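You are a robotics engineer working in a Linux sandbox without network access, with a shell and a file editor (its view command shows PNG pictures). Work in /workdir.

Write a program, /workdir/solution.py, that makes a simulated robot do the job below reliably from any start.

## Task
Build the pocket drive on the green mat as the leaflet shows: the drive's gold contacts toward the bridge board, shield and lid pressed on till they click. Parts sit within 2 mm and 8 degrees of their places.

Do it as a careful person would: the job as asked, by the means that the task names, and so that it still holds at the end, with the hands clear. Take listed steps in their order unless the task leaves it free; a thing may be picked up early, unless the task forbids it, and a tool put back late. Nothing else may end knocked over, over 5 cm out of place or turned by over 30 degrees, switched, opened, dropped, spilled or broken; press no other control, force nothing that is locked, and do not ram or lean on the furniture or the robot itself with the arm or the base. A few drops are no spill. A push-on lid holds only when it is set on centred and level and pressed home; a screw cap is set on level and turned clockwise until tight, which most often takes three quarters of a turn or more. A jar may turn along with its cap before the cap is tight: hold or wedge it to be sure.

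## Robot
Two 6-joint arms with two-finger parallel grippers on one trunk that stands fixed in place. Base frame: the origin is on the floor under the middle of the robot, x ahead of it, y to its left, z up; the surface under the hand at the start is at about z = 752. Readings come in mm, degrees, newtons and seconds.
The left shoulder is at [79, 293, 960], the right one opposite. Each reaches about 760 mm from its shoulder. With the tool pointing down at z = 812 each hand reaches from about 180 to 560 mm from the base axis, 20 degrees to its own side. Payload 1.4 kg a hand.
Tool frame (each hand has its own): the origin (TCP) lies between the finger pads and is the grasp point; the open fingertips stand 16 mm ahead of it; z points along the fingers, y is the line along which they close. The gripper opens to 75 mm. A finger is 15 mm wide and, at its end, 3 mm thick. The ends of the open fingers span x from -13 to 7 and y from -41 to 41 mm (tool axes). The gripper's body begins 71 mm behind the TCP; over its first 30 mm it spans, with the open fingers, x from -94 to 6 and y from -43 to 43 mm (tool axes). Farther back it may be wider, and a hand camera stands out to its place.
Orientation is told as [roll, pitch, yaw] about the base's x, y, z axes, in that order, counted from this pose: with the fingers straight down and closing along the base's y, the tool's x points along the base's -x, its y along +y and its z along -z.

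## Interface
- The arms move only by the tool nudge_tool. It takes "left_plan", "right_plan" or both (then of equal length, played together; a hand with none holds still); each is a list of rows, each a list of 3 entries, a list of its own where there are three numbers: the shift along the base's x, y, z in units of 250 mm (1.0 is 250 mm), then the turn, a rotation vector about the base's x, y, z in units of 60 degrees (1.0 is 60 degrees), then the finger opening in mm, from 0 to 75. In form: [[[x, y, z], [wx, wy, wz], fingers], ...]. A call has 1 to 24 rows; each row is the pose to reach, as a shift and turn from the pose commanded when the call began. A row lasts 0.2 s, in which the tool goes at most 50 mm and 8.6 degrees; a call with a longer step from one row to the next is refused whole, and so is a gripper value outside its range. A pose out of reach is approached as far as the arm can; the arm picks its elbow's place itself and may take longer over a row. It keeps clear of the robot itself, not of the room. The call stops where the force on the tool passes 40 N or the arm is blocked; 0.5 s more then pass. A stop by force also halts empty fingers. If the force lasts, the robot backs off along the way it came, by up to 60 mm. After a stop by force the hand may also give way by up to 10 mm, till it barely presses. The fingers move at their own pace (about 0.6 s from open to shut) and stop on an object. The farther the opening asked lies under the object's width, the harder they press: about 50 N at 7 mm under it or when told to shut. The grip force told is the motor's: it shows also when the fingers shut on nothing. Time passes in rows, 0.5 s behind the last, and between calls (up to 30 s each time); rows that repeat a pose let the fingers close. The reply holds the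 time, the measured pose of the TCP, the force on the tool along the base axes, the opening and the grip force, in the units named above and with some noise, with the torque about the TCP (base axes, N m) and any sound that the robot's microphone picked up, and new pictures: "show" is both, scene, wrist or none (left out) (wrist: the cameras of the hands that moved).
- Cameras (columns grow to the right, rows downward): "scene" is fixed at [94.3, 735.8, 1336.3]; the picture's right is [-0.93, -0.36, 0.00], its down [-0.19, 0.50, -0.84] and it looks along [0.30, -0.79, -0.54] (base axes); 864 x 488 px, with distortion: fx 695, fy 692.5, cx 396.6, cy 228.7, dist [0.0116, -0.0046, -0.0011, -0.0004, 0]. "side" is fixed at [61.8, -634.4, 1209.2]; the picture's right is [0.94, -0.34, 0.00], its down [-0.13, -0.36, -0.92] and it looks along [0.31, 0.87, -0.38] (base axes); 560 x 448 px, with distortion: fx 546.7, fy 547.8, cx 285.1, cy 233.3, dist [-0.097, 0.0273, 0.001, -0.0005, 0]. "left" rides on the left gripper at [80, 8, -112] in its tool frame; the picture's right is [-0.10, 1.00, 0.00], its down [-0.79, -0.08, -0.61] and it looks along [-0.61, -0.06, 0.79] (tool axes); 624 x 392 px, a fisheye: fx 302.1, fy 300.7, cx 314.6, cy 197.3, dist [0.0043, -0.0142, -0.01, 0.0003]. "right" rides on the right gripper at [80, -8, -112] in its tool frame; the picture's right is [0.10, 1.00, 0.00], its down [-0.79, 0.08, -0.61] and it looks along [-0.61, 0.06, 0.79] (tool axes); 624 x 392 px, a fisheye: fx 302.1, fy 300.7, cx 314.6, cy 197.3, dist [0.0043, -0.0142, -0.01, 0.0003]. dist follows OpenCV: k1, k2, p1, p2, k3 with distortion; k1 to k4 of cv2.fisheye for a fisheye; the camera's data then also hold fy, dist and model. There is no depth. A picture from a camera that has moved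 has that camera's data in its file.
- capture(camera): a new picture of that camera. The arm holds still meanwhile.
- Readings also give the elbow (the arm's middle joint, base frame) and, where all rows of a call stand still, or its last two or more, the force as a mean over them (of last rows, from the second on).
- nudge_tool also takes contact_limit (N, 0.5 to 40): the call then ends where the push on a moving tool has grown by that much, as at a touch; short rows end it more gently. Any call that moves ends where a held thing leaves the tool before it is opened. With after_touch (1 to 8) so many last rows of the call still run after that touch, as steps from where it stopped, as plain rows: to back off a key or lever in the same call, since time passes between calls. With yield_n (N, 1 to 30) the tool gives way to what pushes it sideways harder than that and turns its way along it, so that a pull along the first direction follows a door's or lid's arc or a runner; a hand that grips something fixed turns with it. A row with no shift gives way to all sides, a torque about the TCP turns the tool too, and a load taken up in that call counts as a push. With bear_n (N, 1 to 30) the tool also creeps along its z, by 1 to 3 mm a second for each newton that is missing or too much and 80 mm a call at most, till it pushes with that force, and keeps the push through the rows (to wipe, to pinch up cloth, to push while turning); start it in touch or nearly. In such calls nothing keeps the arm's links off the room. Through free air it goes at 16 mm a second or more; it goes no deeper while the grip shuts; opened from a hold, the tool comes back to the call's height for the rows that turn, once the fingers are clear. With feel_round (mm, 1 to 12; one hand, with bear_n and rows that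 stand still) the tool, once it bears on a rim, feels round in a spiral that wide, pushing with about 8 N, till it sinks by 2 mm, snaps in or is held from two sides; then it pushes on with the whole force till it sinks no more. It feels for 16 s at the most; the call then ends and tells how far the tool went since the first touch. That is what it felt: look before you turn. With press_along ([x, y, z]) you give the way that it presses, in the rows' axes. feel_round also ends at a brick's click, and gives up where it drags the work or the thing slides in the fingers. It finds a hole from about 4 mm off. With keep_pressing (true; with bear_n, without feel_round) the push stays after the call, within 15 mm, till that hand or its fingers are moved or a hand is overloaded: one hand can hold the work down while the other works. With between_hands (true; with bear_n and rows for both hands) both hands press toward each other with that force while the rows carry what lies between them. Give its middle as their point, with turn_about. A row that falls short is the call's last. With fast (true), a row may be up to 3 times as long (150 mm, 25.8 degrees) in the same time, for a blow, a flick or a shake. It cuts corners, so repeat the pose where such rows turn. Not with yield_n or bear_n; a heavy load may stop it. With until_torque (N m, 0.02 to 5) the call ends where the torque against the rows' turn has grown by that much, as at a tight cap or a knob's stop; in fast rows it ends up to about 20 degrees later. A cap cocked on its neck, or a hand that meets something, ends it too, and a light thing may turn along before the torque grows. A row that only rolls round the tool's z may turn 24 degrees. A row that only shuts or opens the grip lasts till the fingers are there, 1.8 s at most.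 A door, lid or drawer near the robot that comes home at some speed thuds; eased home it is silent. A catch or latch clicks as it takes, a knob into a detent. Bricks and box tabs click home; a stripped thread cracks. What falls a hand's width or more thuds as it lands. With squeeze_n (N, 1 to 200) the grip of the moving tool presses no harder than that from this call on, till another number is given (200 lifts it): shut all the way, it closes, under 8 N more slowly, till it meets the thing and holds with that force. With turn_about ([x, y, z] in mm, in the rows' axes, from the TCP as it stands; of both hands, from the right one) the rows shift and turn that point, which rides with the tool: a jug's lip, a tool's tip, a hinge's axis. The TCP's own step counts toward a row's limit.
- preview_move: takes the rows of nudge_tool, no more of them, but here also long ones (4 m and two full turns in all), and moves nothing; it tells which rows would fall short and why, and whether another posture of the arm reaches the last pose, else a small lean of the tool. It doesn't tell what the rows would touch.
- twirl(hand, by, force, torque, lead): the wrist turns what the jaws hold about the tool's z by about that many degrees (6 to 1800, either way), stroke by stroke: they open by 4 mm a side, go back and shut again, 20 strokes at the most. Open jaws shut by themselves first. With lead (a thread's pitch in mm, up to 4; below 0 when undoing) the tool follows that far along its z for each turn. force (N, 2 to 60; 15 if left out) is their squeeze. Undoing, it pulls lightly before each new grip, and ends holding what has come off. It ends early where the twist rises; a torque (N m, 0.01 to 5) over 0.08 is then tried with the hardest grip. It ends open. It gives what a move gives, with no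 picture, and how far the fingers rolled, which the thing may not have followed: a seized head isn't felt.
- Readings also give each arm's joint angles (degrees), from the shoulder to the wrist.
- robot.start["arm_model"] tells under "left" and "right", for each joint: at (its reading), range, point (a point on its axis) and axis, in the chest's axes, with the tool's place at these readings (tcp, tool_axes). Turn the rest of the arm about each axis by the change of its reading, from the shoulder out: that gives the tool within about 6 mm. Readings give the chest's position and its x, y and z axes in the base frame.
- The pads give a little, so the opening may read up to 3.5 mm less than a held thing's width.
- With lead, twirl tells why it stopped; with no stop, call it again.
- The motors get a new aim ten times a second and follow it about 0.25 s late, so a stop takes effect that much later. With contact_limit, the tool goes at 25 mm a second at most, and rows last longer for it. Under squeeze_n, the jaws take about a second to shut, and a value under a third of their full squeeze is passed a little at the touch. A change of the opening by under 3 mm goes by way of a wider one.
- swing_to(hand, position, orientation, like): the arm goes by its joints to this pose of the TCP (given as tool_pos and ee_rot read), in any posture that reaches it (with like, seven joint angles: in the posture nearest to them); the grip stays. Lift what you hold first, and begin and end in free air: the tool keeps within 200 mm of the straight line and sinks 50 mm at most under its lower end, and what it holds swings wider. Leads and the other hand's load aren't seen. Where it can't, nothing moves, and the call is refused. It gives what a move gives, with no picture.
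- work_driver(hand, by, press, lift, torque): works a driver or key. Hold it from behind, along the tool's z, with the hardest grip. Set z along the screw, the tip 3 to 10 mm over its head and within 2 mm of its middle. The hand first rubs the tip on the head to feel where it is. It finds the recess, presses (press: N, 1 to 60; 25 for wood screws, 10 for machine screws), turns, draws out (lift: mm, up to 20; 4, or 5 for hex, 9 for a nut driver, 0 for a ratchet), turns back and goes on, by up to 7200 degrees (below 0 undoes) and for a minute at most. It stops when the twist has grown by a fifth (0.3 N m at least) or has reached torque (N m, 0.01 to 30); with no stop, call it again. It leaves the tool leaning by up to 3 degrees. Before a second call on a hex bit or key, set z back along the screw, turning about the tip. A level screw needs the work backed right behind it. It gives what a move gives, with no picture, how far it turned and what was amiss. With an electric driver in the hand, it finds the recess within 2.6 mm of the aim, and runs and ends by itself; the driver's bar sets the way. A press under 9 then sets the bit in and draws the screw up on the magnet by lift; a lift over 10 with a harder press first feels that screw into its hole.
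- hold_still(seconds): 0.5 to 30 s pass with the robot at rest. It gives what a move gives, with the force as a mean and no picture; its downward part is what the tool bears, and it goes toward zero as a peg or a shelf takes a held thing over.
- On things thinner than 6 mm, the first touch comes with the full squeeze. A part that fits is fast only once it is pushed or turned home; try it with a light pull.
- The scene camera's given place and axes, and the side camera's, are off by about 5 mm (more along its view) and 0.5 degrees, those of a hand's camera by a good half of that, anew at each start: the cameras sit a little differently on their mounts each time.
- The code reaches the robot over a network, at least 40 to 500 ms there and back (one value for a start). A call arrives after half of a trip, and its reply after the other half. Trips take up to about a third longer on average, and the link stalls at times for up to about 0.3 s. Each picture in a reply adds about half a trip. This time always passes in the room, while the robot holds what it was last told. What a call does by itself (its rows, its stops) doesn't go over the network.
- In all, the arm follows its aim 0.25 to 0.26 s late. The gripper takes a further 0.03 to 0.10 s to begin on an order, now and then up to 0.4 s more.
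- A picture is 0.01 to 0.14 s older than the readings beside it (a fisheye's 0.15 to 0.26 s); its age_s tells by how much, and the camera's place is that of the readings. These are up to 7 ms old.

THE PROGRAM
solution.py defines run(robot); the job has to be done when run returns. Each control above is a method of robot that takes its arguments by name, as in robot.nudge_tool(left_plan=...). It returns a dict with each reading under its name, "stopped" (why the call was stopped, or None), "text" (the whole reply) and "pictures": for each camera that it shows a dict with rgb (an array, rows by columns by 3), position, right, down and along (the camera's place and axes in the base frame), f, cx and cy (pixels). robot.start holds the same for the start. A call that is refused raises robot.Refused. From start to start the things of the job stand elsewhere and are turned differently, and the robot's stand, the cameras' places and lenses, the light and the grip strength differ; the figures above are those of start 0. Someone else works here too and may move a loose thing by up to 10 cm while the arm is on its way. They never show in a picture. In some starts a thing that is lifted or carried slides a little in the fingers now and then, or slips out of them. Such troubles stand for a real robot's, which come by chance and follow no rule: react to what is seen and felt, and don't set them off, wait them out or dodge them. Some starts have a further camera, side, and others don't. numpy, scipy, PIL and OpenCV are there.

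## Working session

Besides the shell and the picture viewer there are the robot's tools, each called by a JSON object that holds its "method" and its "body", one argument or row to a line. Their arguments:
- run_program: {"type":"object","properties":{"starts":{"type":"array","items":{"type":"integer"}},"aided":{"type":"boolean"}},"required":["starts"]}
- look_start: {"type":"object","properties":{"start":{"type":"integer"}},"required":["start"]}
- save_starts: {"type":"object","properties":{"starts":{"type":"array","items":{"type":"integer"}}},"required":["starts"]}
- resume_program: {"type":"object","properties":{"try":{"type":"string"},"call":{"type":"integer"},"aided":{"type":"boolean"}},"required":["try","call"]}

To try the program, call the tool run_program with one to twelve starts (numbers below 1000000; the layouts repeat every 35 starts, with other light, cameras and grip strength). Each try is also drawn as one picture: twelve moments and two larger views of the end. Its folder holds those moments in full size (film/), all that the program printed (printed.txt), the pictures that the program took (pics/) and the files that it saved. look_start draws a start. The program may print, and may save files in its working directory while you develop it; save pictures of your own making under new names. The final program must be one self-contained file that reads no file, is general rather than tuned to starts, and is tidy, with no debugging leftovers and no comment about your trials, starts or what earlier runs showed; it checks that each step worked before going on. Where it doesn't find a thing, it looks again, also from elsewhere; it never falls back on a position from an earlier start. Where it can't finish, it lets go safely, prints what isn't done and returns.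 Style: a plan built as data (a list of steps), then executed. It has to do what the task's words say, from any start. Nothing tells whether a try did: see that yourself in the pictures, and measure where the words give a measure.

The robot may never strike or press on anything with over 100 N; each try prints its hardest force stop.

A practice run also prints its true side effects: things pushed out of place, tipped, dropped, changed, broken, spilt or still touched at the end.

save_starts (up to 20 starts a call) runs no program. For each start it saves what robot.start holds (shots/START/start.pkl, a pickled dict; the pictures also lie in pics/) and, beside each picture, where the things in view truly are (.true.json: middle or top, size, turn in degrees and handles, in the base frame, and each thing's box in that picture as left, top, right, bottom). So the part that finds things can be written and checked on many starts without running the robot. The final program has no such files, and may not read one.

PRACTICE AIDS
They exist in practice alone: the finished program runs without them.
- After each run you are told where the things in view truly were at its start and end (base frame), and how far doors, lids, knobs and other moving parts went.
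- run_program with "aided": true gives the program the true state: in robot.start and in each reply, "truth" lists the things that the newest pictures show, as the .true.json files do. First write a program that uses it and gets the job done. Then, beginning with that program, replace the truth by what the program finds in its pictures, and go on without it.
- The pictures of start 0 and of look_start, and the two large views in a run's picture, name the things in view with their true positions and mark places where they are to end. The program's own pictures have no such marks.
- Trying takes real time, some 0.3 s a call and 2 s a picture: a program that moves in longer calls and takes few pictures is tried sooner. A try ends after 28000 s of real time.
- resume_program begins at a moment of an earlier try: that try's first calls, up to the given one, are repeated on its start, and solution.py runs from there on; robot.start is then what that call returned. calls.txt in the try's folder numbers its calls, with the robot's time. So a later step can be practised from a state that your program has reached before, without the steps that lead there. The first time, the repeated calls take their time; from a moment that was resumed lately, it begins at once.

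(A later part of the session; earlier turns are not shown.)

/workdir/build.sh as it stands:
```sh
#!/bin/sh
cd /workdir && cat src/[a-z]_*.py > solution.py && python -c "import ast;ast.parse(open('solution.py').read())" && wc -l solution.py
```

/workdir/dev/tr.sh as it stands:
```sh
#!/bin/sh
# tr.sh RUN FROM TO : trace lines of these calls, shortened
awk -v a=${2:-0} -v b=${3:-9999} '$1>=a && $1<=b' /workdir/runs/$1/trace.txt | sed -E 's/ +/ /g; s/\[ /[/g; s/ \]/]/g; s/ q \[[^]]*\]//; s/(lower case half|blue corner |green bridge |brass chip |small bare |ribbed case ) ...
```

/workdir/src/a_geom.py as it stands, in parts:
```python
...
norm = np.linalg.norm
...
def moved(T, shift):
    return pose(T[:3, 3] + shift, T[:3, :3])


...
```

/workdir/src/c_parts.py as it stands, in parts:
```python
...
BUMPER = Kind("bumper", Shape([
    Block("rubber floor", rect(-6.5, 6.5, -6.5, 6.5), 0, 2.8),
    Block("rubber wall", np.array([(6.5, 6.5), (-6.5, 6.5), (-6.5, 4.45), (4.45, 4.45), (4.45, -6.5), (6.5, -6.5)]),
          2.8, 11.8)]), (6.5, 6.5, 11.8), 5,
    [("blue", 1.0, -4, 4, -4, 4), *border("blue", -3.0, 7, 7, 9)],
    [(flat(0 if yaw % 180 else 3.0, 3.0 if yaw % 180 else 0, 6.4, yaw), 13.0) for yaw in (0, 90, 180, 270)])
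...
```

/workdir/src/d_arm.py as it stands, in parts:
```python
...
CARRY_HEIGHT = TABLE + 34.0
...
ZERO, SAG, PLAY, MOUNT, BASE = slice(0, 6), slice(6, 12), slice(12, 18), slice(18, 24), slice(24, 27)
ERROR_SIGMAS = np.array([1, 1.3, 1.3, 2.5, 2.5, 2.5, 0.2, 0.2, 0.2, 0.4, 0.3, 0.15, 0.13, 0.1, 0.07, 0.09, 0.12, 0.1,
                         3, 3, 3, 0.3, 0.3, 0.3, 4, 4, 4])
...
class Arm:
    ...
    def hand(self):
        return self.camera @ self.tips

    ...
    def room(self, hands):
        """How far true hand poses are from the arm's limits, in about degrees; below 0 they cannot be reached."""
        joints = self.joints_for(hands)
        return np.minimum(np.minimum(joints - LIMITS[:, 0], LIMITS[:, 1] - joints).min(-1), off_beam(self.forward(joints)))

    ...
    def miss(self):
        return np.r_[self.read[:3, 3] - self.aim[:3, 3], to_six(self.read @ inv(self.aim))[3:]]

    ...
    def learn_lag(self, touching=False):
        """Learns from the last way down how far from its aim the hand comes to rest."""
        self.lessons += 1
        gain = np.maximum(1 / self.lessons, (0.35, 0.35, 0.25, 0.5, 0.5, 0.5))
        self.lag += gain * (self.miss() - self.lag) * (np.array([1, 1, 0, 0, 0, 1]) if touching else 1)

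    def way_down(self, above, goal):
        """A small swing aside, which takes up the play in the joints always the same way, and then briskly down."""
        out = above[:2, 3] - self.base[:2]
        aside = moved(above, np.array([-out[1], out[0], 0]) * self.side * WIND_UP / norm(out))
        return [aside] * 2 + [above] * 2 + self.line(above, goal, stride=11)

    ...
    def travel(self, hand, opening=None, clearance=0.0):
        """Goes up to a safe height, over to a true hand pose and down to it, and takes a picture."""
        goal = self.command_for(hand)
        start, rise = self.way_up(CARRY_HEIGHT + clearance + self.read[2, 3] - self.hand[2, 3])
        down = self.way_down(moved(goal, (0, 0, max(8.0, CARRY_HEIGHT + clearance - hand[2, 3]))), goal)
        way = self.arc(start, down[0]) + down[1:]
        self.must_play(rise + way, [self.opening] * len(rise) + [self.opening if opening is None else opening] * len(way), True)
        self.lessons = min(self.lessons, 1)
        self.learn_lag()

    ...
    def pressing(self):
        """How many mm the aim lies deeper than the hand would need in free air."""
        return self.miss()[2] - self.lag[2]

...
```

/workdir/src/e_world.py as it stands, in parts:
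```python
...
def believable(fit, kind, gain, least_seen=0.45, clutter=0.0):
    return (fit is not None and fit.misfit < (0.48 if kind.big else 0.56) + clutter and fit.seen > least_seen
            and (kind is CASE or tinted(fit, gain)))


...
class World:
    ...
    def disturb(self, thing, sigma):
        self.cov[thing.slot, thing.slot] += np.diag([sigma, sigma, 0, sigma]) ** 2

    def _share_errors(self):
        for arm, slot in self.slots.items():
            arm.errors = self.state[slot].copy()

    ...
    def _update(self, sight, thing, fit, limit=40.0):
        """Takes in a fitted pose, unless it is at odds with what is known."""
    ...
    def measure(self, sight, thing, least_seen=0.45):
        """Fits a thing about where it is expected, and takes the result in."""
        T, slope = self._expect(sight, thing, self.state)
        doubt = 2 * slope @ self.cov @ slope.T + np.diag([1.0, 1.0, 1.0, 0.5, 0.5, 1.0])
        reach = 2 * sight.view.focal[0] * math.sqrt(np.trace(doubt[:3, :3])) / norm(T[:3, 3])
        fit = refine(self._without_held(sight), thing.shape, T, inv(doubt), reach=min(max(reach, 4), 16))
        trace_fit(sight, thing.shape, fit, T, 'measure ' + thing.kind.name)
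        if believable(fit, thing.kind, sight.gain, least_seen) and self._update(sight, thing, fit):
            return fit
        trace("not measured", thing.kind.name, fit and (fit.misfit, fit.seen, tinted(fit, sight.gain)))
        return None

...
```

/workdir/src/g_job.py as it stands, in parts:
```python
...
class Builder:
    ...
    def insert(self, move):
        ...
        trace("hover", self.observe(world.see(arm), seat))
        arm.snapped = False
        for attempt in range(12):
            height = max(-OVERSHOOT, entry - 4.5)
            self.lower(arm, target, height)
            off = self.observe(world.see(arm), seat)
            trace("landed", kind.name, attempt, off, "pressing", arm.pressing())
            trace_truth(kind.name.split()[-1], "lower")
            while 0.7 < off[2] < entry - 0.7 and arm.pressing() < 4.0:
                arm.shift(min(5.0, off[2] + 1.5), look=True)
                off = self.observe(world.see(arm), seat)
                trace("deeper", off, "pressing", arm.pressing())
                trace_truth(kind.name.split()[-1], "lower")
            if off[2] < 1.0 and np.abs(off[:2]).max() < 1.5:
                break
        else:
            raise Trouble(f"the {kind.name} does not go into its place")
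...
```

```bash
cd /workdir && python - <<'EOF'
p='/workdir/src/d_arm.py'; s=open(p).read()
s=s.replace("""        self.lessons += 1
        gain = np.maximum(1 / self.lessons, (0.35, 0.35, 0.25, 0.5, 0.5, 0.5))
""","""        self.lessons = 1 if not touching and norm((self.miss() - self.lag)[:3]) > 6 else self.lessons + 1
        gain = np.maximum(1 / self.lessons, (0.35, 0.35, 0.25, 0.5, 0.5, 0.5))
""")
s=s.replace("""        down = self.way_down(moved(goal, (0, 0, max(8.0, CARRY_HEIGHT + clearance - hand[2, 3]))), goal)
""","""        hops = [max(8.0, CARRY_HEIGHT + share * clearance - hand[2, 3]) for share in (1, 0.7, 0.4, 0)]
        hop = next((hop for hop in hops if self.room(moved(hand, (0, 0, hop))) > 0), hops[-1])
        down = self.way_down(moved(goal, (0, 0, hop)), goal)
""")
open(p,'w').write(s)
p='/workdir/src/e_world.py'; s=open(p).read()
s=s.replace("""        if believable(fit, thing.kind, sight.gain, least_seen) and self._update(sight, thing, fit):
            return fit
""","""        if believable(fit, thing.kind, sight.gain, least_seen):
            for _ in range(2):
                if self._update(sight, thing, fit):
                    return fit
                self.disturb(thing, 2.0)
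                self._loosen(sight.arm, 3.0)
""")
s=s.replace("""    def _share_errors(self):
""","""    def _loosen(self, arm, factor):
        play = np.r_[self.slots[arm]][PLAY]
        self.cov[play, play] += np.square(factor * ERROR_SIGMAS[PLAY])

    def _share_errors(self):
""")
open(p,'w').write(s)
p='/workdir/src/g_job.py'; s=open(p).read()
s=s.replace("while 0.7 < off[2] < entry - 0.7 and arm.pressing() < 4.0:","while kind is not BUMPER and 0.7 < off[2] < entry - 0.7 and arm.pressing() < 4.0:")
open(p,'w').write(s)
EOF
./build.sh
```

```text
1837 solution.py
```

{"method": "run_program", "body": {
  "starts": [2,4,5,7],
  "aided": true
}}

```text
start 2: the program crashed; ended at 174 s after 44 calls; force stops 0; side effects: none; picture: runs/017_start2/film.png
truly, at the start (base frame, mm): lower case half middle [325.0, -59.0, 758.0], turned -136.0 degrees; blue corner bumper middle [313.0, 45.0, 758.0], turned -105.0 degrees; blue corner bumper middle [447.0, -88.0, 758.0], turned -163.0 degrees; blue corner bumper middle [510.0, -70.0, 758.0], turned 24.0 degrees; blue corner bumper middle [228.0, 50.0, 758.0], turned 174.0 degrees; green bridge board middle [331.0, 169.0, 770.0], turned -79.0 degrees; small bare drive middle [400.0, 183.0, 770.0], turned -79.0 degrees; brass chip shield middle [282.0, 160.0, 769.0], turned -79.0 degrees; ribbed case lid middle [462.0, 23.0, 758.0], turned -101.0 degrees; parts board middle [350.0, 173.0, 761.0], turned -79.0 degrees; donor board middle [265.0, -285.0, 770.0], turned -90.0 degrees; board rest middle [265.0, -285.0, 759.0], turned -90.0 degrees; head stack middle [275.0, 373.0, 773.0], turned -90.0 degrees; burnt board middle [450.0, -280.0, 756.0], turned -90.0 degrees; parts board middle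 [275.0, 420.0, 764.0], turned -90.0 degrees; blue magnet yoke middle [275.0, 436.0, 769.0], turned -90.0 degrees
truly, at the end (base frame, mm): lower case half middle [325.0, -59.0, 758.0], turned -136.0 degrees; blue corner bumper middle [313.0, 45.0, 758.0], turned -105.0 degrees; blue corner bumper middle [447.0, -88.0, 758.0], turned -163.0 degrees; blue corner bumper middle [510.0, -70.0, 758.0], turned 24.0 degrees; blue corner bumper middle [228.0, 50.0, 758.0], turned 174.0 degrees; green bridge board middle [331.0, 169.0, 770.0], turned -79.0 degrees; small bare drive middle [400.0, 183.0, 770.0], turned -79.0 degrees; brass chip shield middle [282.0, 160.0, 769.0], turned -79.0 degrees; ribbed case lid middle [462.0, 23.0, 758.0], turned -101.0 degrees; head stack middle [275.0, 373.0, 773.0], turned -90.0 degrees; burnt board middle [450.0, -280.0, 756.0], turned -90.0 degrees; blue magnet yoke middle [275.0, 436.0, 769.0], turned -90.0 degrees; parts board middle [275.0, 420.0, 764.0], turned -90.0 degrees; silver magnet yoke middle [275.0, 478.0, 771.0], turned -90.0 degrees; clear service cover middle [445.0, 420.0, 773.0], turned -90.0 degrees; board rest middle [265.0, -285.0, 759.0], turned -90.0 degrees
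find the parts: no bumper was found
Traceback (most recent call last):
  File "solution.py", line 1831, in run
    action(builder, *arguments)
    ~~~~~~^^^^^^^^^^^^^^^^^^^^^
  File "solution.py", line 1754, in survey
    views += [(sight.view, sight.camera, sight.gain) for sight in map(world.see, world.arms)]
                                                                  ~~~^^^^^^^^^^^^^^^^^^^^^^^
  File "solution.py", line 1041, in see
    view = View(arm.reply["pictures"][arm.name])
                ~~~~~~~~~~~~~~~~~~~~~^^^^^^^^^^
KeyError: 'left'

start 4: the program ran to its end; ended at 560 s after 178 calls; force stops 0; side effects: none; picture: runs/017_start4/film.png
truly, at the start (base frame, mm): lower case half middle [600.0, -28.0, 758.0], turned 123.0 degrees; blue corner bumper middle [365.0, -60.0, 758.0], turned -146.0 degrees; blue corner bumper middle [468.0, -142.0, 758.0], turned 84.0 degrees; blue corner bumper middle [467.0, -99.0, 758.0], turned -122.0 degrees; blue corner bumper middle [377.0, -131.0, 758.0], turned -159.0 degrees; green bridge board middle [464.0, 171.0, 770.0], turned -90.0 degrees; small bare drive middle [534.0, 172.0, 770.0], turned -90.0 degrees; brass chip shield middle [414.0, 171.0, 769.0], turned -90.0 degrees; ribbed case lid middle [541.0, -176.0, 758.0], turned -102.0 degrees; donor board middle [415.0, -335.0, 770.0], turned -90.0 degrees; board rest middle [415.0, -335.0, 759.0], turned -90.0 degrees; parts board middle [484.0, 172.0, 761.0], turned -90.0 degrees; head stack middle [425.0, 323.0, 773.0], turned -90.0 degrees; brass thumb screw middle [390.0, -480.0, 773.0], turned -90.0 degrees; parts board middle [425.0, 370.0, 764.0], turned -90.0 degrees; screw rest middle [390.0, -480.0, 759.0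], turned -90.0 degrees
truly, at the end (base frame, mm): lower case half middle [417.0, 11.0, 758.0], turned 149.0 degrees; blue corner bumper middle [384.0, 3.0, 761.0], turned 149.0 degrees; blue corner bumper middle [408.0, 43.0, 761.0], turned 60.0 degrees; blue corner bumper middle [469.0, 6.0, 761.0], turned -32.0 degrees; blue corner bumper middle [445.0, -33.0, 761.0], turned -121.0 degrees; green bridge board middle [380.0, 32.0, 761.0], turned 149.0 degrees; small bare drive middle [426.0, 4.0, 762.0], turned 149.0 degrees; brass chip shield middle [376.0, 25.0, 761.0], turned 149.0 degrees; ribbed case lid middle [541.0, -176.0, 758.0], turned -102.0 degrees; burnt board middle [600.0, -330.0, 756.0], turned -90.0 degrees; board rest middle [415.0, -335.0, 759.0], turned -90.0 degrees; donor board middle [415.0, -335.0, 770.0], turned -90.0 degrees; blue magnet yoke middle [425.0, 386.0, 769.0], turned -90.0 degrees; head stack middle [425.0, 323.0, 773.0], turned -90.0 degrees; parts board middle [425.0, 370.0, 764.0], turned -90.0 degrees; brass thumb screw middle [390.0, -480.0, 773.0], turned -90.0 degrees
lid on: the fingers did not close on the lid as they should
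lid on: the fingers did not close on the lid as they should
lid on: the fingers did not close on the lid as they should

start 5: the program ran to its end; ended at 517 s after 174 calls; force stops 0; side effects: none; picture: runs/017_start5/film.png
truly, at the start (base frame, mm): lower case half middle [537.0, -4.0, 758.0], turned 147.0 degrees; blue corner bumper middle [357.0, 44.0, 758.0], turned 73.0 degrees; blue corner bumper middle [529.0, 249.0, 758.0], turned -59.0 degrees; blue corner bumper middle [556.0, -95.0, 758.0], turned -84.0 degrees; blue corner bumper middle [419.0, 30.0, 758.0], turned -22.0 degrees; green bridge board middle [471.0, 142.0, 770.0], turned -89.0 degrees; small bare drive middle [541.0, 144.0, 770.0], turned -89.0 degrees; brass chip shield middle [421.0, 141.0, 769.0], turned -89.0 degrees; ribbed case lid middle [426.0, -162.0, 758.0], turned 109.0 degrees; brass thumb screw middle [340.0, -430.0, 773.0], turned -90.0 degrees; screw rest middle [340.0, -430.0, 759.0], turned -90.0 degrees; donor board middle [365.0, -285.0, 770.0], turned -90.0 degrees; board rest middle [365.0, -285.0, 759.0], turned -90.0 degrees; scrap tray middle [390.0, -627.0, 763.0], turned -90.0 degrees; parts board middle [491.0, 143.0, 761.0], turned -89.0 degrees; head stack middle [375.0, 373.0, 773.0], turned -90.0 degrees
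truly, at the end (base frame, mm): lower case half middle [314.0, -70.0, 758.0], turned 123.0 degrees; blue corner bumper middle [358.0, -97.0, 761.0], turned -57.0 degrees; blue corner bumper middle [319.0, -121.0, 761.0], turned -147.0 degrees; blue corner bumper middle [320.0, -37.0, 761.0], turned 33.0 degrees; blue corner bumper middle [281.0, -62.0, 761.0], turned 123.0 degrees; green bridge board middle [289.0, -32.0, 763.0], turned 123.0 degrees; small bare drive middle [320.0, -79.0, 762.0], turned 123.0 degrees; brass chip shield middle [283.0, -37.0, 764.0], turned 122.0 degrees; ribbed case lid middle [313.0, -70.0, 767.0], turned 123.0 degrees; brass thumb screw middle [340.0, -430.0, 773.0], turned -90.0 degrees; head stack middle [375.0, 373.0, 773.0], turned -90.0 degrees; blue magnet yoke middle [375.0, 436.0, 769.0], turned -90.0 degrees; screw rest middle [340.0, -430.0, 759.0], turned -90.0 degrees; parts board middle [375.0, 420.0, 764.0], turned -90.0 degrees; donor board middle [365.0, -285.0, 770.0], turned -90.0 degrees; silver magnet yoke middle [375.0, 478.0, 771.0], turned -90.0 degrees
lid on: the lid did not click

start 7: the program ran to its end; ended at 262 s after 76 calls; force stops 0; side effects: pd bridge is still touched; pd shield is still touched; picture: runs/017_start7/film.png
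truly, at the start (base frame, mm): lower case half middle [472.0, -128.0, 758.0], turned 99.0 degrees; blue corner bumper middle [447.0, 24.0, 758.0], turned -99.0 degrees; blue corner bumper middle [209.0, 173.0, 758.0], turned 138.0 degrees; blue corner bumper middle [266.0, 103.0, 758.0], turned 68.0 degrees; blue corner bumper middle [404.0, 79.0, 758.0], turned 19.0 degrees; green bridge board middle [365.0, 184.0, 770.0], turned -89.0 degrees; small bare drive middle [435.0, 186.0, 770.0], turned -89.0 degrees; brass chip shield middle [315.0, 183.0, 769.0], turned -89.0 degrees; ribbed case lid middle [342.0, -86.0, 758.0], turned 47.0 degrees; donor board middle [265.0, -285.0, 770.0], turned -90.0 degrees; board rest middle [265.0, -285.0, 759.0], turned -90.0 degrees; parts board middle [385.0, 185.0, 761.0], turned -89.0 degrees; burnt board middle [450.0, -280.0, 756.0], turned -90.0 degrees; head stack middle [275.0, 373.0, 773.0], turned -90.0 degrees; brass thumb screw middle [240.0, -430.0, 773.0], turned -90.0 degrees; screw rest middle [240.0, -430.0, 759.0], turned -90.0 degrees
truly, at the end (base frame, mm): lower case half middle [472.0, -128.0, 758.0], turned 98.0 degrees; blue corner bumper middle [447.0, 24.0, 758.0], turned -99.0 degrees; blue corner bumper middle [209.0, 173.0, 758.0], turned 138.0 degrees; blue corner bumper middle [266.0, 103.0, 758.0], turned 68.0 degrees; blue corner bumper middle [404.0, 79.0, 758.0], turned 19.0 degrees; green bridge board middle [466.0, -84.0, 761.0], turned 98.0 degrees; small bare drive middle [435.0, 186.0, 770.0], turned -89.0 degrees; brass chip shield middle [458.0, -86.0, 768.0], turned 98.0 degrees; ribbed case lid middle [342.0, -86.0, 758.0], turned 47.0 degrees; head stack middle [275.0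, 373.0, 773.0], turned -90.0 degrees; burnt board middle [450.0, -280.0, 756.0], turned -90.0 degrees; blue magnet yoke middle [275.0, 436.0, 769.0], turned -90.0 degrees; parts board middle [275.0, 420.0, 764.0], turned -90.0 degrees; silver magnet yoke middle [275.0, 478.0, 771.0], turned -90.0 degrees; clear service cover middle [445.0, 420.0, 773.0], turned -90.0 degrees; board rest middle [265.0, -285.0, 759.0], turned -90.0 degrees
shield over the chip: the chip shield does not go into its place
shield over the chip: held
shield over the chip: held
```

```bash
cd /workdir && grep -E "=====|landed|deeper|result|truth|TROUBLE|hover|touch" runs/017_start5/trace.txt | awk '$1>=28' | sed -E 's/ +/ /g; s/\[ /[/g; s/ \]/]/g; s/half [^|]*\| //; s/bumper [0-9][^|]*//g' | grep -v "truth $" | cut -c1-130 | awk '$1<=62'; echo; n=$(grep "===== drive" runs/017_start5/trace.txt | cut -d' ' -f1); W=130 dev/tr.sh 017_start5 $((n+6)) 999
```

```text
28 ===== bridge board onto its pins
31 truth board 471,142 y-89 t0 z14
39 touch [-0.36 -0.5 -2.23 -0.4 0.08 0.17] pressing 2.52
40 hover [-0.48 -1.21 7.9 -0.25 -0.22 -0.12]
41 landed bridge board 0 [-0.05 -0.54 0.44 0.01 0.24 -0.1] pressing 0.55
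41 truth board in 42.5,-0.3 y0 t1 z4
44 truth board in 42.5,-0.3 y0 t0 z4
44 result bridge board [0.39 0.14 -0. -0.02 -0.01 -0.27]
44 ===== shield over the chip
46 truth shield 421,141 y-89 t0 z14
53 touch [0.15 -0.7 0.12 0.14 0.02 0.15] pressing 3.32
54 hover [-0.39 0.32 5.4 0.18 0.16 -0.43]
55 landed chip shield 0 [0.12 0.25 -0.29 0.15 0.27 -0.] pressing 1.79
55 truth shield in 41.2,7.4 y-1 t1 z6
58 truth shield in 41.7,8.2 y-1 t0 z6
62 truth shield in 41.7,8.2 y-1 t0 z6
62 result chip shield [-0.15 -0.13 0. -0.02 -0. 0.27]
62 ===== 

137 . l 418.60 [556. 146.2 767.8 91.6] miss [0.6 0. 1.] F [-3.1 1.1 -0.3] w 53.20 26.30 
137 gripped [-0.02 -0.46 0.68 0. -0.39 0.2] 53.20
138 . l 419.90 [554.9 146.6 777. 91.6] miss [-0.4 0.4 -3.7] F [0.5 -0.4 -2.] w 53.20 26.20 PIC 
138 held drive [-0.48 0.16 1.03 0.84 0.19 -0.29] 0.42 0.90
139 . l 425.90 [353.3 -65.4 784.2 -59.] miss [0. -0.4 -0.1] F [-0.4 -0.1 -0.2] w 53.20 26.30 
140 . l 427.60 [348.4 -67.2 772.9 -59.5] miss [-0.9 1.1 -0.] F [-3.3 4.6 -0.1] w 53.20 26.60 PIC 
140 held drive [-0.36 0.17 1.34 0.42 -0.08 -0.07] 0.46 0.89
140 update case [2.02 1.31 -0.38 1.6 -0.67 -0.45] 22.33 0.36 0.54
141 . l 431.10 [350.1 -67.3 772.2 -60.1] miss [0.5 0.7 1.1] F [0.4 -0.6 -0.2] w 53.20 26.60 PIC 
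141 held drive [-0.1 0.24 1.72 0.43 -0.28 -0.08] 0.47 0.89
141 update case [-0.25 0.77 1.02 1.64 -0.64 -0.25] 24.86 0.37 0.53
141 hover [0.45 -0.79 11.93 -0.25 0.04 0.12]
142 . l 434.70 [351.6 -67.4 768.9 -59.9] miss [2. 0.8 6.2] F [-1.4 2.5 8.5] w 53.20 25.40 PIC 
142 held drive [-1.07 -0. 0.41 0.46 1.09 -0.01] 0.44 0.90
142 update case [0.74 0.75 -1.14 1.13 -0.64 -0.23] 12.74 0.35 0.57
142 landed drive 0 [-2.59 -2.18 9.61 -0.35 1.66 0.35] pressing 5.25
142 truth half 328,-59 y119 t0 z0 | drive in -13.1,-3.0 y0 t1 z15
143 . l 438.70 [349.6 -66.8 765.5 -60.1] miss [1.4 0.6 1.5] F [1.1 -1.1 0.1] w 53.20 26.40 PIC 
143 held drive [-0.89 0.1 0.68 0.38 0.27 -0.09] 0.48 0.90
143 update case [0.1 0.37 0.55 0.92 -0.67 -0.14] 11.30 0.34 0.54
143 landed drive 1 [-0.01 -0.18 4.62 -0.08 -0.83 0.12] pressing 0.61
143 truth half 328,-59 y119 t0 z0 | drive in -10.8,-0.9 y0 t1 z9
144 . l 441.30 [349.3 -66.3 760.7 -60.1] miss [1.4 1. 2.5] F [-2.5 2.1 3.3] w 53.20 25.90 PIC 
144 held drive [-0.81 0. 0.75 -0.05 0.67 0.04] 0.45 0.90
144 update case [0.34 0.76 -0.04 0.61 -0.48 -0.14] 8.02 0.32 0.56
144 deeper [0.22 -0.83 0.91 -0.66 -0.48 0.32] pressing 1.61
144 truth half 328,-59 y119 t0 z0 | drive in -10.8,-0.9 y0 t1 z6
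145 . l 444.20 [349.6 -66.7 760.3 -60.2] miss [1.3 0.8 4.4] F [0.5 -1.6 5.5] w 53.20 26.40 PIC 
145 held drive [-0.89 0.09 0.77 0.15 1.46 -0.1] 0.44 0.90
145 update case [0.07 0.68 0.02 0.76 -0.45 -0.19] 10.91 0.32 0.55
145 deeper [0.17 -0.76 0.38 -0.55 0.38 0.18] pressing 3.43
145 truth half 328,-59 y119 t0 z0 | drive in -10.8,-0.9 y0 t0 z6
146 . l 446.80 [349.6 -66.3 758.9 -60.] miss [1.2 1. 3.] F [-0.4 0.5 2.7] w 59.40 0.30 
147 . l 448.00 [349.1 -65.2 770.9 -60.] miss [0.7 2.1 -3.1] F [0.3 0.1 -1.2] w 59.00 0.00 
148 . l 450.10 [348.6 -66.4 775.6 -60.1] miss [0.2 0.9 -2.5] F [2.1 -3.1 -0.2] w 75.20 0.10 PIC 
148 update case [0.23 -0.45 1.97 0.57 0.36 0.35] 15.95 0.39 1.00
148 fitted drive [0.12 -0.39 0.01 -0.18 0.12 -0.13] 0.38 1.00
148 truth half 328,-59 y119 t0 z0 | drive in -10.8,-0.9 y0 t0 z6
148 result drive [0.12 -0.39 0.01 -0.18 0.12 -0.13]
148 ===== lid on
148 move right lid [0. 0. 4. 0. 0. 0.] [343.96 -57.82 758.07 0. 0. 119.87] 0.70 True
149 . l 455.00 [347.4 -66.3 785.7 -60.2] miss [0.1 0.9 -3.] F [0.7 -1. -1.1] w 75.20 0.00 
150 . l 458.70 [314.2 393. 948.5 -2.9] miss [0.8 -0. -0.8] F [2.7 0.4 0.7] w 75.20 0.00 
151 . r 464.30 [443.6 -160.4 806.5 109.3] miss [0.6 -1.4 0.9] F [-0.1 0.5 1.] w 75.10 0.10 
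152 . r 465.80 [443.8 -160.2 776.7 109.2] miss [0.8 -1.2 0.3] F [-1. -0.7 0.7] w 75.10 0.00 PIC 
152 update lid [-0.45 1.22 0.51 0.5 2.14 0.39] 62.29 0.38 1.00
152 update lid [-0.45 1.22 0.51 0.5 2.14 0.39] 24.80 0.38 1.00
152 pick lid [443.22 -157.49 751.94 0. 0. 109.2] moved 1.78 0.14 doubt 0.37
152 truth lid 426,-162 y109 t0 z0
153 . r 467.40 [444.9 -157.5 777.2 108.9] miss [0.8 -1.2 0.2] F [0.1 -0.8 1.2] w 75.10 0.10 
154 . r 469.40 [443.5 -157. 756.1 109.4] miss [0.8 -0.2 1.] F [1.1 0.2 0.3] w 75.10 0.10 
155 . r 470.70 [443. -157.6 755. 109.4] miss [0.3 -0.8 -0.1] F [-0.5 -0.7 0.2] w 63.60 29.90 
155 gripped [0.37 -0.43 0.13 -0.06 -0.29 0.21] 63.60
156 . r 472.00 [442.6 -158. 766.1 109.4] miss [-0.1 -1.1 -2.9] F [-0.5 0.1 -0.9] w 63.60 29.60 PIC 
156 held lid [-0.16 -0.21 1.69 -0.54 -0.1 -0.41] 0.35 0.88
157 . r 475.70 [332.3 -38.5 774.7 120.5] miss [0.4 -0.6 1.1] F [0.3 -1.3 0.9] w 63.60 29.20 PIC 
157 held lid [0.04 -0.17 1.35 -0.5 -0.29 -0.35] 0.46 0.89
157 update case [3.52 -0.71 0.07 1.95 1.72 0.54] 31.21 0.29 0.30
158 . r 479.80 [332.2 -38.7 774.4 120.4] miss [0.7 -1.5 0.5] F [0. -0.9 0.7] w 63.60 29.80 PIC 
158 update case [-0.29 0.36 -1.17 2.74 1.75 0.49] 37.24 0.29 0.31
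159 . r 483.50 [343. -56.8 772. 120.5] miss [0.5 -1.1 0.6] F [-0.3 -1.8 1.3] w 63.60 30.00 PIC 
159 held lid [0.02 -0.18 1.31 -0.55 -0.44 -0.47] 0.33 0.88
159 not measured case (0.26 0.06 False)
159 hover [0.33 0.34 11.29 -0.17 0.29 -0.1]
160 . r 487.00 [342.4 -55.7 764.8 120.6] miss [-0.1 -0.1 1.4] F [0.9 -0.5 3.5] w 63.60 29.50 PIC 
160 held lid [0.07 -0.18 1.22 -0.58 -0.49 -0.47] 0.31 0.88
160 not measured case (0.19 0.06 False)
160 landed lid 0 [1.39 0.2 3.93 0.13 -0.29 -0.08] pressing 0.50
160 truth half 328,-59 y119 t0 z0 | lid in 0.9,-0.5 y1 t1 z9
161 . r 489.60 [342.5 -56. 762.8 120.7] miss [0.1 -0.6 4.3] F [-1.6 -1.7 9.5] w 63.60 29.50 PIC 
161 held lid [0.31 -0.2 1.14 -0.4 -1.38 -0.44] 0.35 0.88
161 not measured case (0.32 0.05 True)
161 deeper [1.26 0.27 1.83 0.4 -0.95 -0.03] pressing 3.40
161 truth half 328,-59 y120 t0 z0 | lid in 0.9,-0.5 y0 t2 z6
162 . r 491.80 [342.8 -56.6 761.8 120.7] miss [0.5 -1.3 6.5] F [-1.6 -0.1 14.1] w 63.60 29.50 PIC 
162 held lid [0.41 -0.18 0.98 -0.4 -1.51 -0.46] 0.39 0.88
162 not measured case (0.50 0.04 True)
162 deeper [0.55 0.31 0.65 0.38 -0.77 -0.04] pressing 5.63
162 truth half 329,-59 y119 t0 z0 | lid in 0.0,0.0 y1 t1 z6
163 . r 494.30 [343.2 -56.4 756.9 120.7] miss [0.9 -1.2 1.5] F [-0.4 1. 1.] w 69.60 0.00 
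164 . r 495.50 [342.7 -57.5 769.8 120.7] miss [0.4 -2.2 -2.1] F [0.2 -0.8 -1.1] w 69.60 0.00 
165 . r 497.70 [342.8 -57.2 774.1 120.6] miss [0.6 -1.9 -1.8] F [-0.7 0.5 -0.9] w 74.70 0.00 PIC 
165 update case [-0.61 -0.56 4.11 -1.85 -1.21 -0.22] 95.17 0.38 1.00
165 update case [-0.61 -0.56 4.11 -1.85 -1.21 -0.22] 26.87 0.38 1.00
165 fitted lid [0.09 0. -0. -0.36 -0.01 0.01] 0.41 1.00
165 truth half 329,-59 y119 t0 z0 | lid in -0.9,0.5 y1 t3 z6
165 result lid [0.09 0. -0. -0.36 -0.01 0.01]
166 . r 503.60 [338.4 -59.4 770.8 121.2] miss [-0.1 -0.6 -0.8] F [0.7 0.6 0.3] w 0.10 28.80 
167 . r 505.90 [341.1 -60.9 767.8 121.2] miss [1. -0.5 2.8] F [-0.1 0.1 4.5] w 0.10 29.00 
168 . r 506.90 [341.2 -61.2 766.7 121.2] miss [1.2 -0.9 4.6] F [-1. -0.2 11.] w 0.10 28.10 
169 . r 507.80 [341.5 -62.3 765.9 121.2] miss [1.5 -2. 6.7] F [-2.2 0.5 13.9] w 0.10 28.30 
170 . r 508.60 [341.5 -62.7 765.4 121.2] miss [1.5 -2.4 9.2] F [-2. 3.2 25.9] w 0.10 28.00 
171 . r 509.60 [341.8 -63. 764.3 121.1] miss [1.8 -2.7 11.1] F [-3.7 2.5 28.5] w 0.10 28.50 
172 . r 510.70 [340.6 -62.6 775.9 121.] miss [0.5 -2.3 -1.3] F [-0.9 -0.1 -0.9] w 0.10 29.40 
172 TROUBLE the lid did not click
172 ===== hands clear
173 . r 511.80 [340.4 -62.5 787.1 121.] miss [0.2 -2.3 -2.] F [0.7 0.3 -1.1] w 0.10 28.40 
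174 . r 516.50 [312.7 -385.3 944.6 -0.7] miss [1. 0.2 -0.6] F [1.8 -0.4 0.6] w 0.10 29.10 
```

View /workdir/runs/017_start5/film.png

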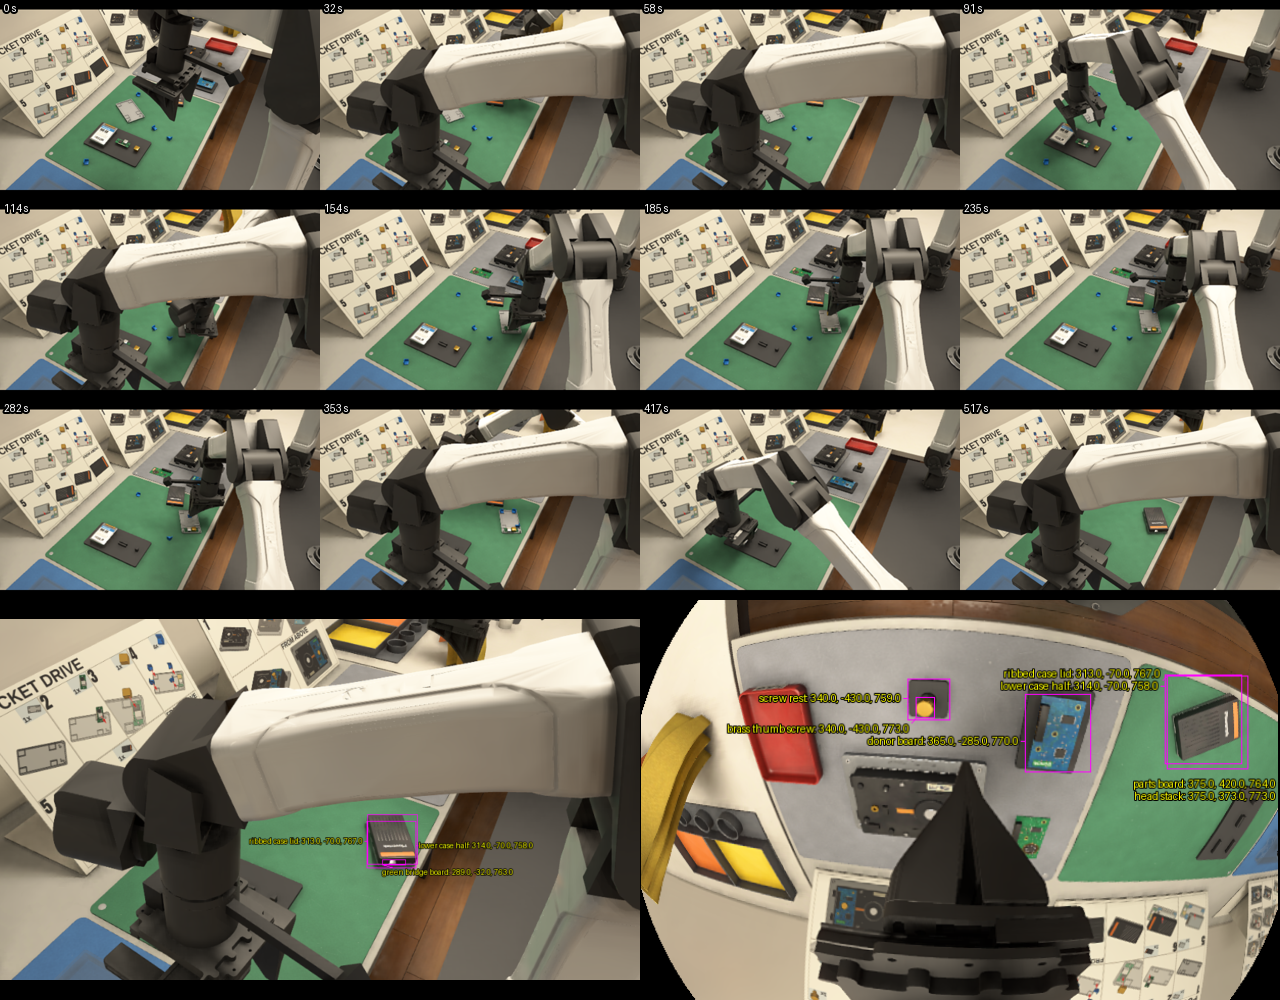

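```bash
cd /workdir && grep -E "=====|landed|deeper|result|truth|TROUBLE|hover|touch|heard" runs/017_start5/trace.txt | awk '$1>=55 && $1<=135' | sed -E 's/ +/ /g; s/\[ /[/g; s/ \]/]/g; s/half [^|]*\| //; s/bumper [0-9][^|]*\|?//g' | grep -v "truth *$" | cut -c1-150 | tail -42; cd dev; S=3 C=2 BOX="(150,0,480,250)" python show.py 017_start5 132p 148p 165p 162p
```

```text
62 truth shield in 41.7,8.2 y-1 t0 z6
62 result chip shield [-0.15 -0.13 0. -0.02 -0. 0.27]
62 ===== 
69 touch [0.8 0.39 -0.41 0.02 0.11 -0.04] pressing 2.87
70 hover [-1.31 0.18 3.66 0.05 0.38 -0.33]
71 landed 
71 truth  bumper in -46.5,23.4 y90 t6 z3 |  
72 landed 
72 truth  bumper in -45.3,21.5 y91 t6 z3 |  
73 landed 
73 truth  bumper in -45.7,22.9 y91 t7 z3 |  
74 landed 
74 truth  bumper in -46.5,23.4 y91 t11 z2 |  
77 truth  bumper in -46.5,23.4 y91 t11 z2 |  
77 result bumper [0.71 -0.11 0. -0.05 0.01 1.09]
77 ===== 
79 truth  bumper in -46.5,23.4 y91 t11 z2 |  
86 touch [0.32 -0.18 0.76 0.18 -0.23 -0.23] pressing 3.66
87 hover [0.66 -1.2 4.45 -0.14 -0. -0.33]
88 landed 
88 truth  bumper in -46.5,23.4 y91 t11 z2 |  bumper in 23.8,23.2 y-1 t1 z2
91 truth  bumper in -46.5,23.4 y91 t11 z2 |  bumper in 23.8,23.2 y-1 t0 z2
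91 result bumper [0.17 0.11 -0. 0.1 0.02 -0.8]
91 ===== 
94 truth  bumper in -46.5,23.4 y91 t11 z2 |  bumper in 23.8,23.2 y-1 t0 z2
103 touch [-0.02 0.02 -3.46 0.22 0.11 0.18] pressing 3.38
104 hover [-0.98 0.27 5.97 0.41 0.13 -0.25]
105 landed 
105 truth bumper in -45.7,-23.2 y-180 t1 z2 | bumper in -46.5,23.4 y91 t11 z2 |  bumper in 23.8,23.2 y-1 t0 z2
108 truth bumper in -45.7,-22.7 y-180 t0 z2 | bumper in -46.5,21.2 y90 t12 z2 |  bumper in 24.3,23.1 y1 t0 z2
108 result bumper [0.28 -0.5 -0. 0.06 -0.08 -1.23]
108 ===== 
109 truth bumper in -45.7,-22.7 y-180 t0 z2 | bumper in -46.5,21.2 y90 t12 z2 |  bumper in 24.3,23.1 y1 t0 z2
118 truth bumper in -45.7,-22.7 y-180 t0 z2 | bumper in -46.5,21.2 y90 t12 z2 |  bumper in 24.3,23.1 y1 t0 z2
126 touch [0.27 0.38 -4.35 0.23 0.37 0.27] pressing 2.52
127 hover [0.17 0.54 4.68 -0.07 0.18 -0.14]
128 landed 
128 truth bumper in -45.7,-22.7 y-180 t0 z2 | bumper in -45.7,20.7 y90 t12 z3 | bumper in 25.0,-23.0 y-90 t0 z3 | bumper in 24.3,23.1 y1 t0 z2
131 truth bumper in -46.2,-23.5 y-180 t0 z2 | bumper in -46.5,21.2 y90 t12 z2 | bumper in 23.6,-23.4 y-90 t0 z2 | bumper in 23.4,23.6 y1 t0 z2
131 result bumper [0.33 0.13 -0. 0.09 -0.07 -0.9]
131 ===== drive between the bumpers
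134 truth drive 541,144 y-89 t0 z14Traceback (most recent call last):
  File "/workdir/dev/show.py", line 19, in <module>
    v=picture(run,c)
  File "/workdir/dev/show.py", line 12, in picture
    if not os.environ.get('BACK'): calls=sorted({int(l.split()[0]) for l in open(f'/workdir/runs/{run}/trace.txt') if ' PIC' in l}); return loadpic(fs[calls.index(call)])
                                                                                                                                                       ~~~~~~~~~~~^^^^^^
ValueError: 132 is not in list
```

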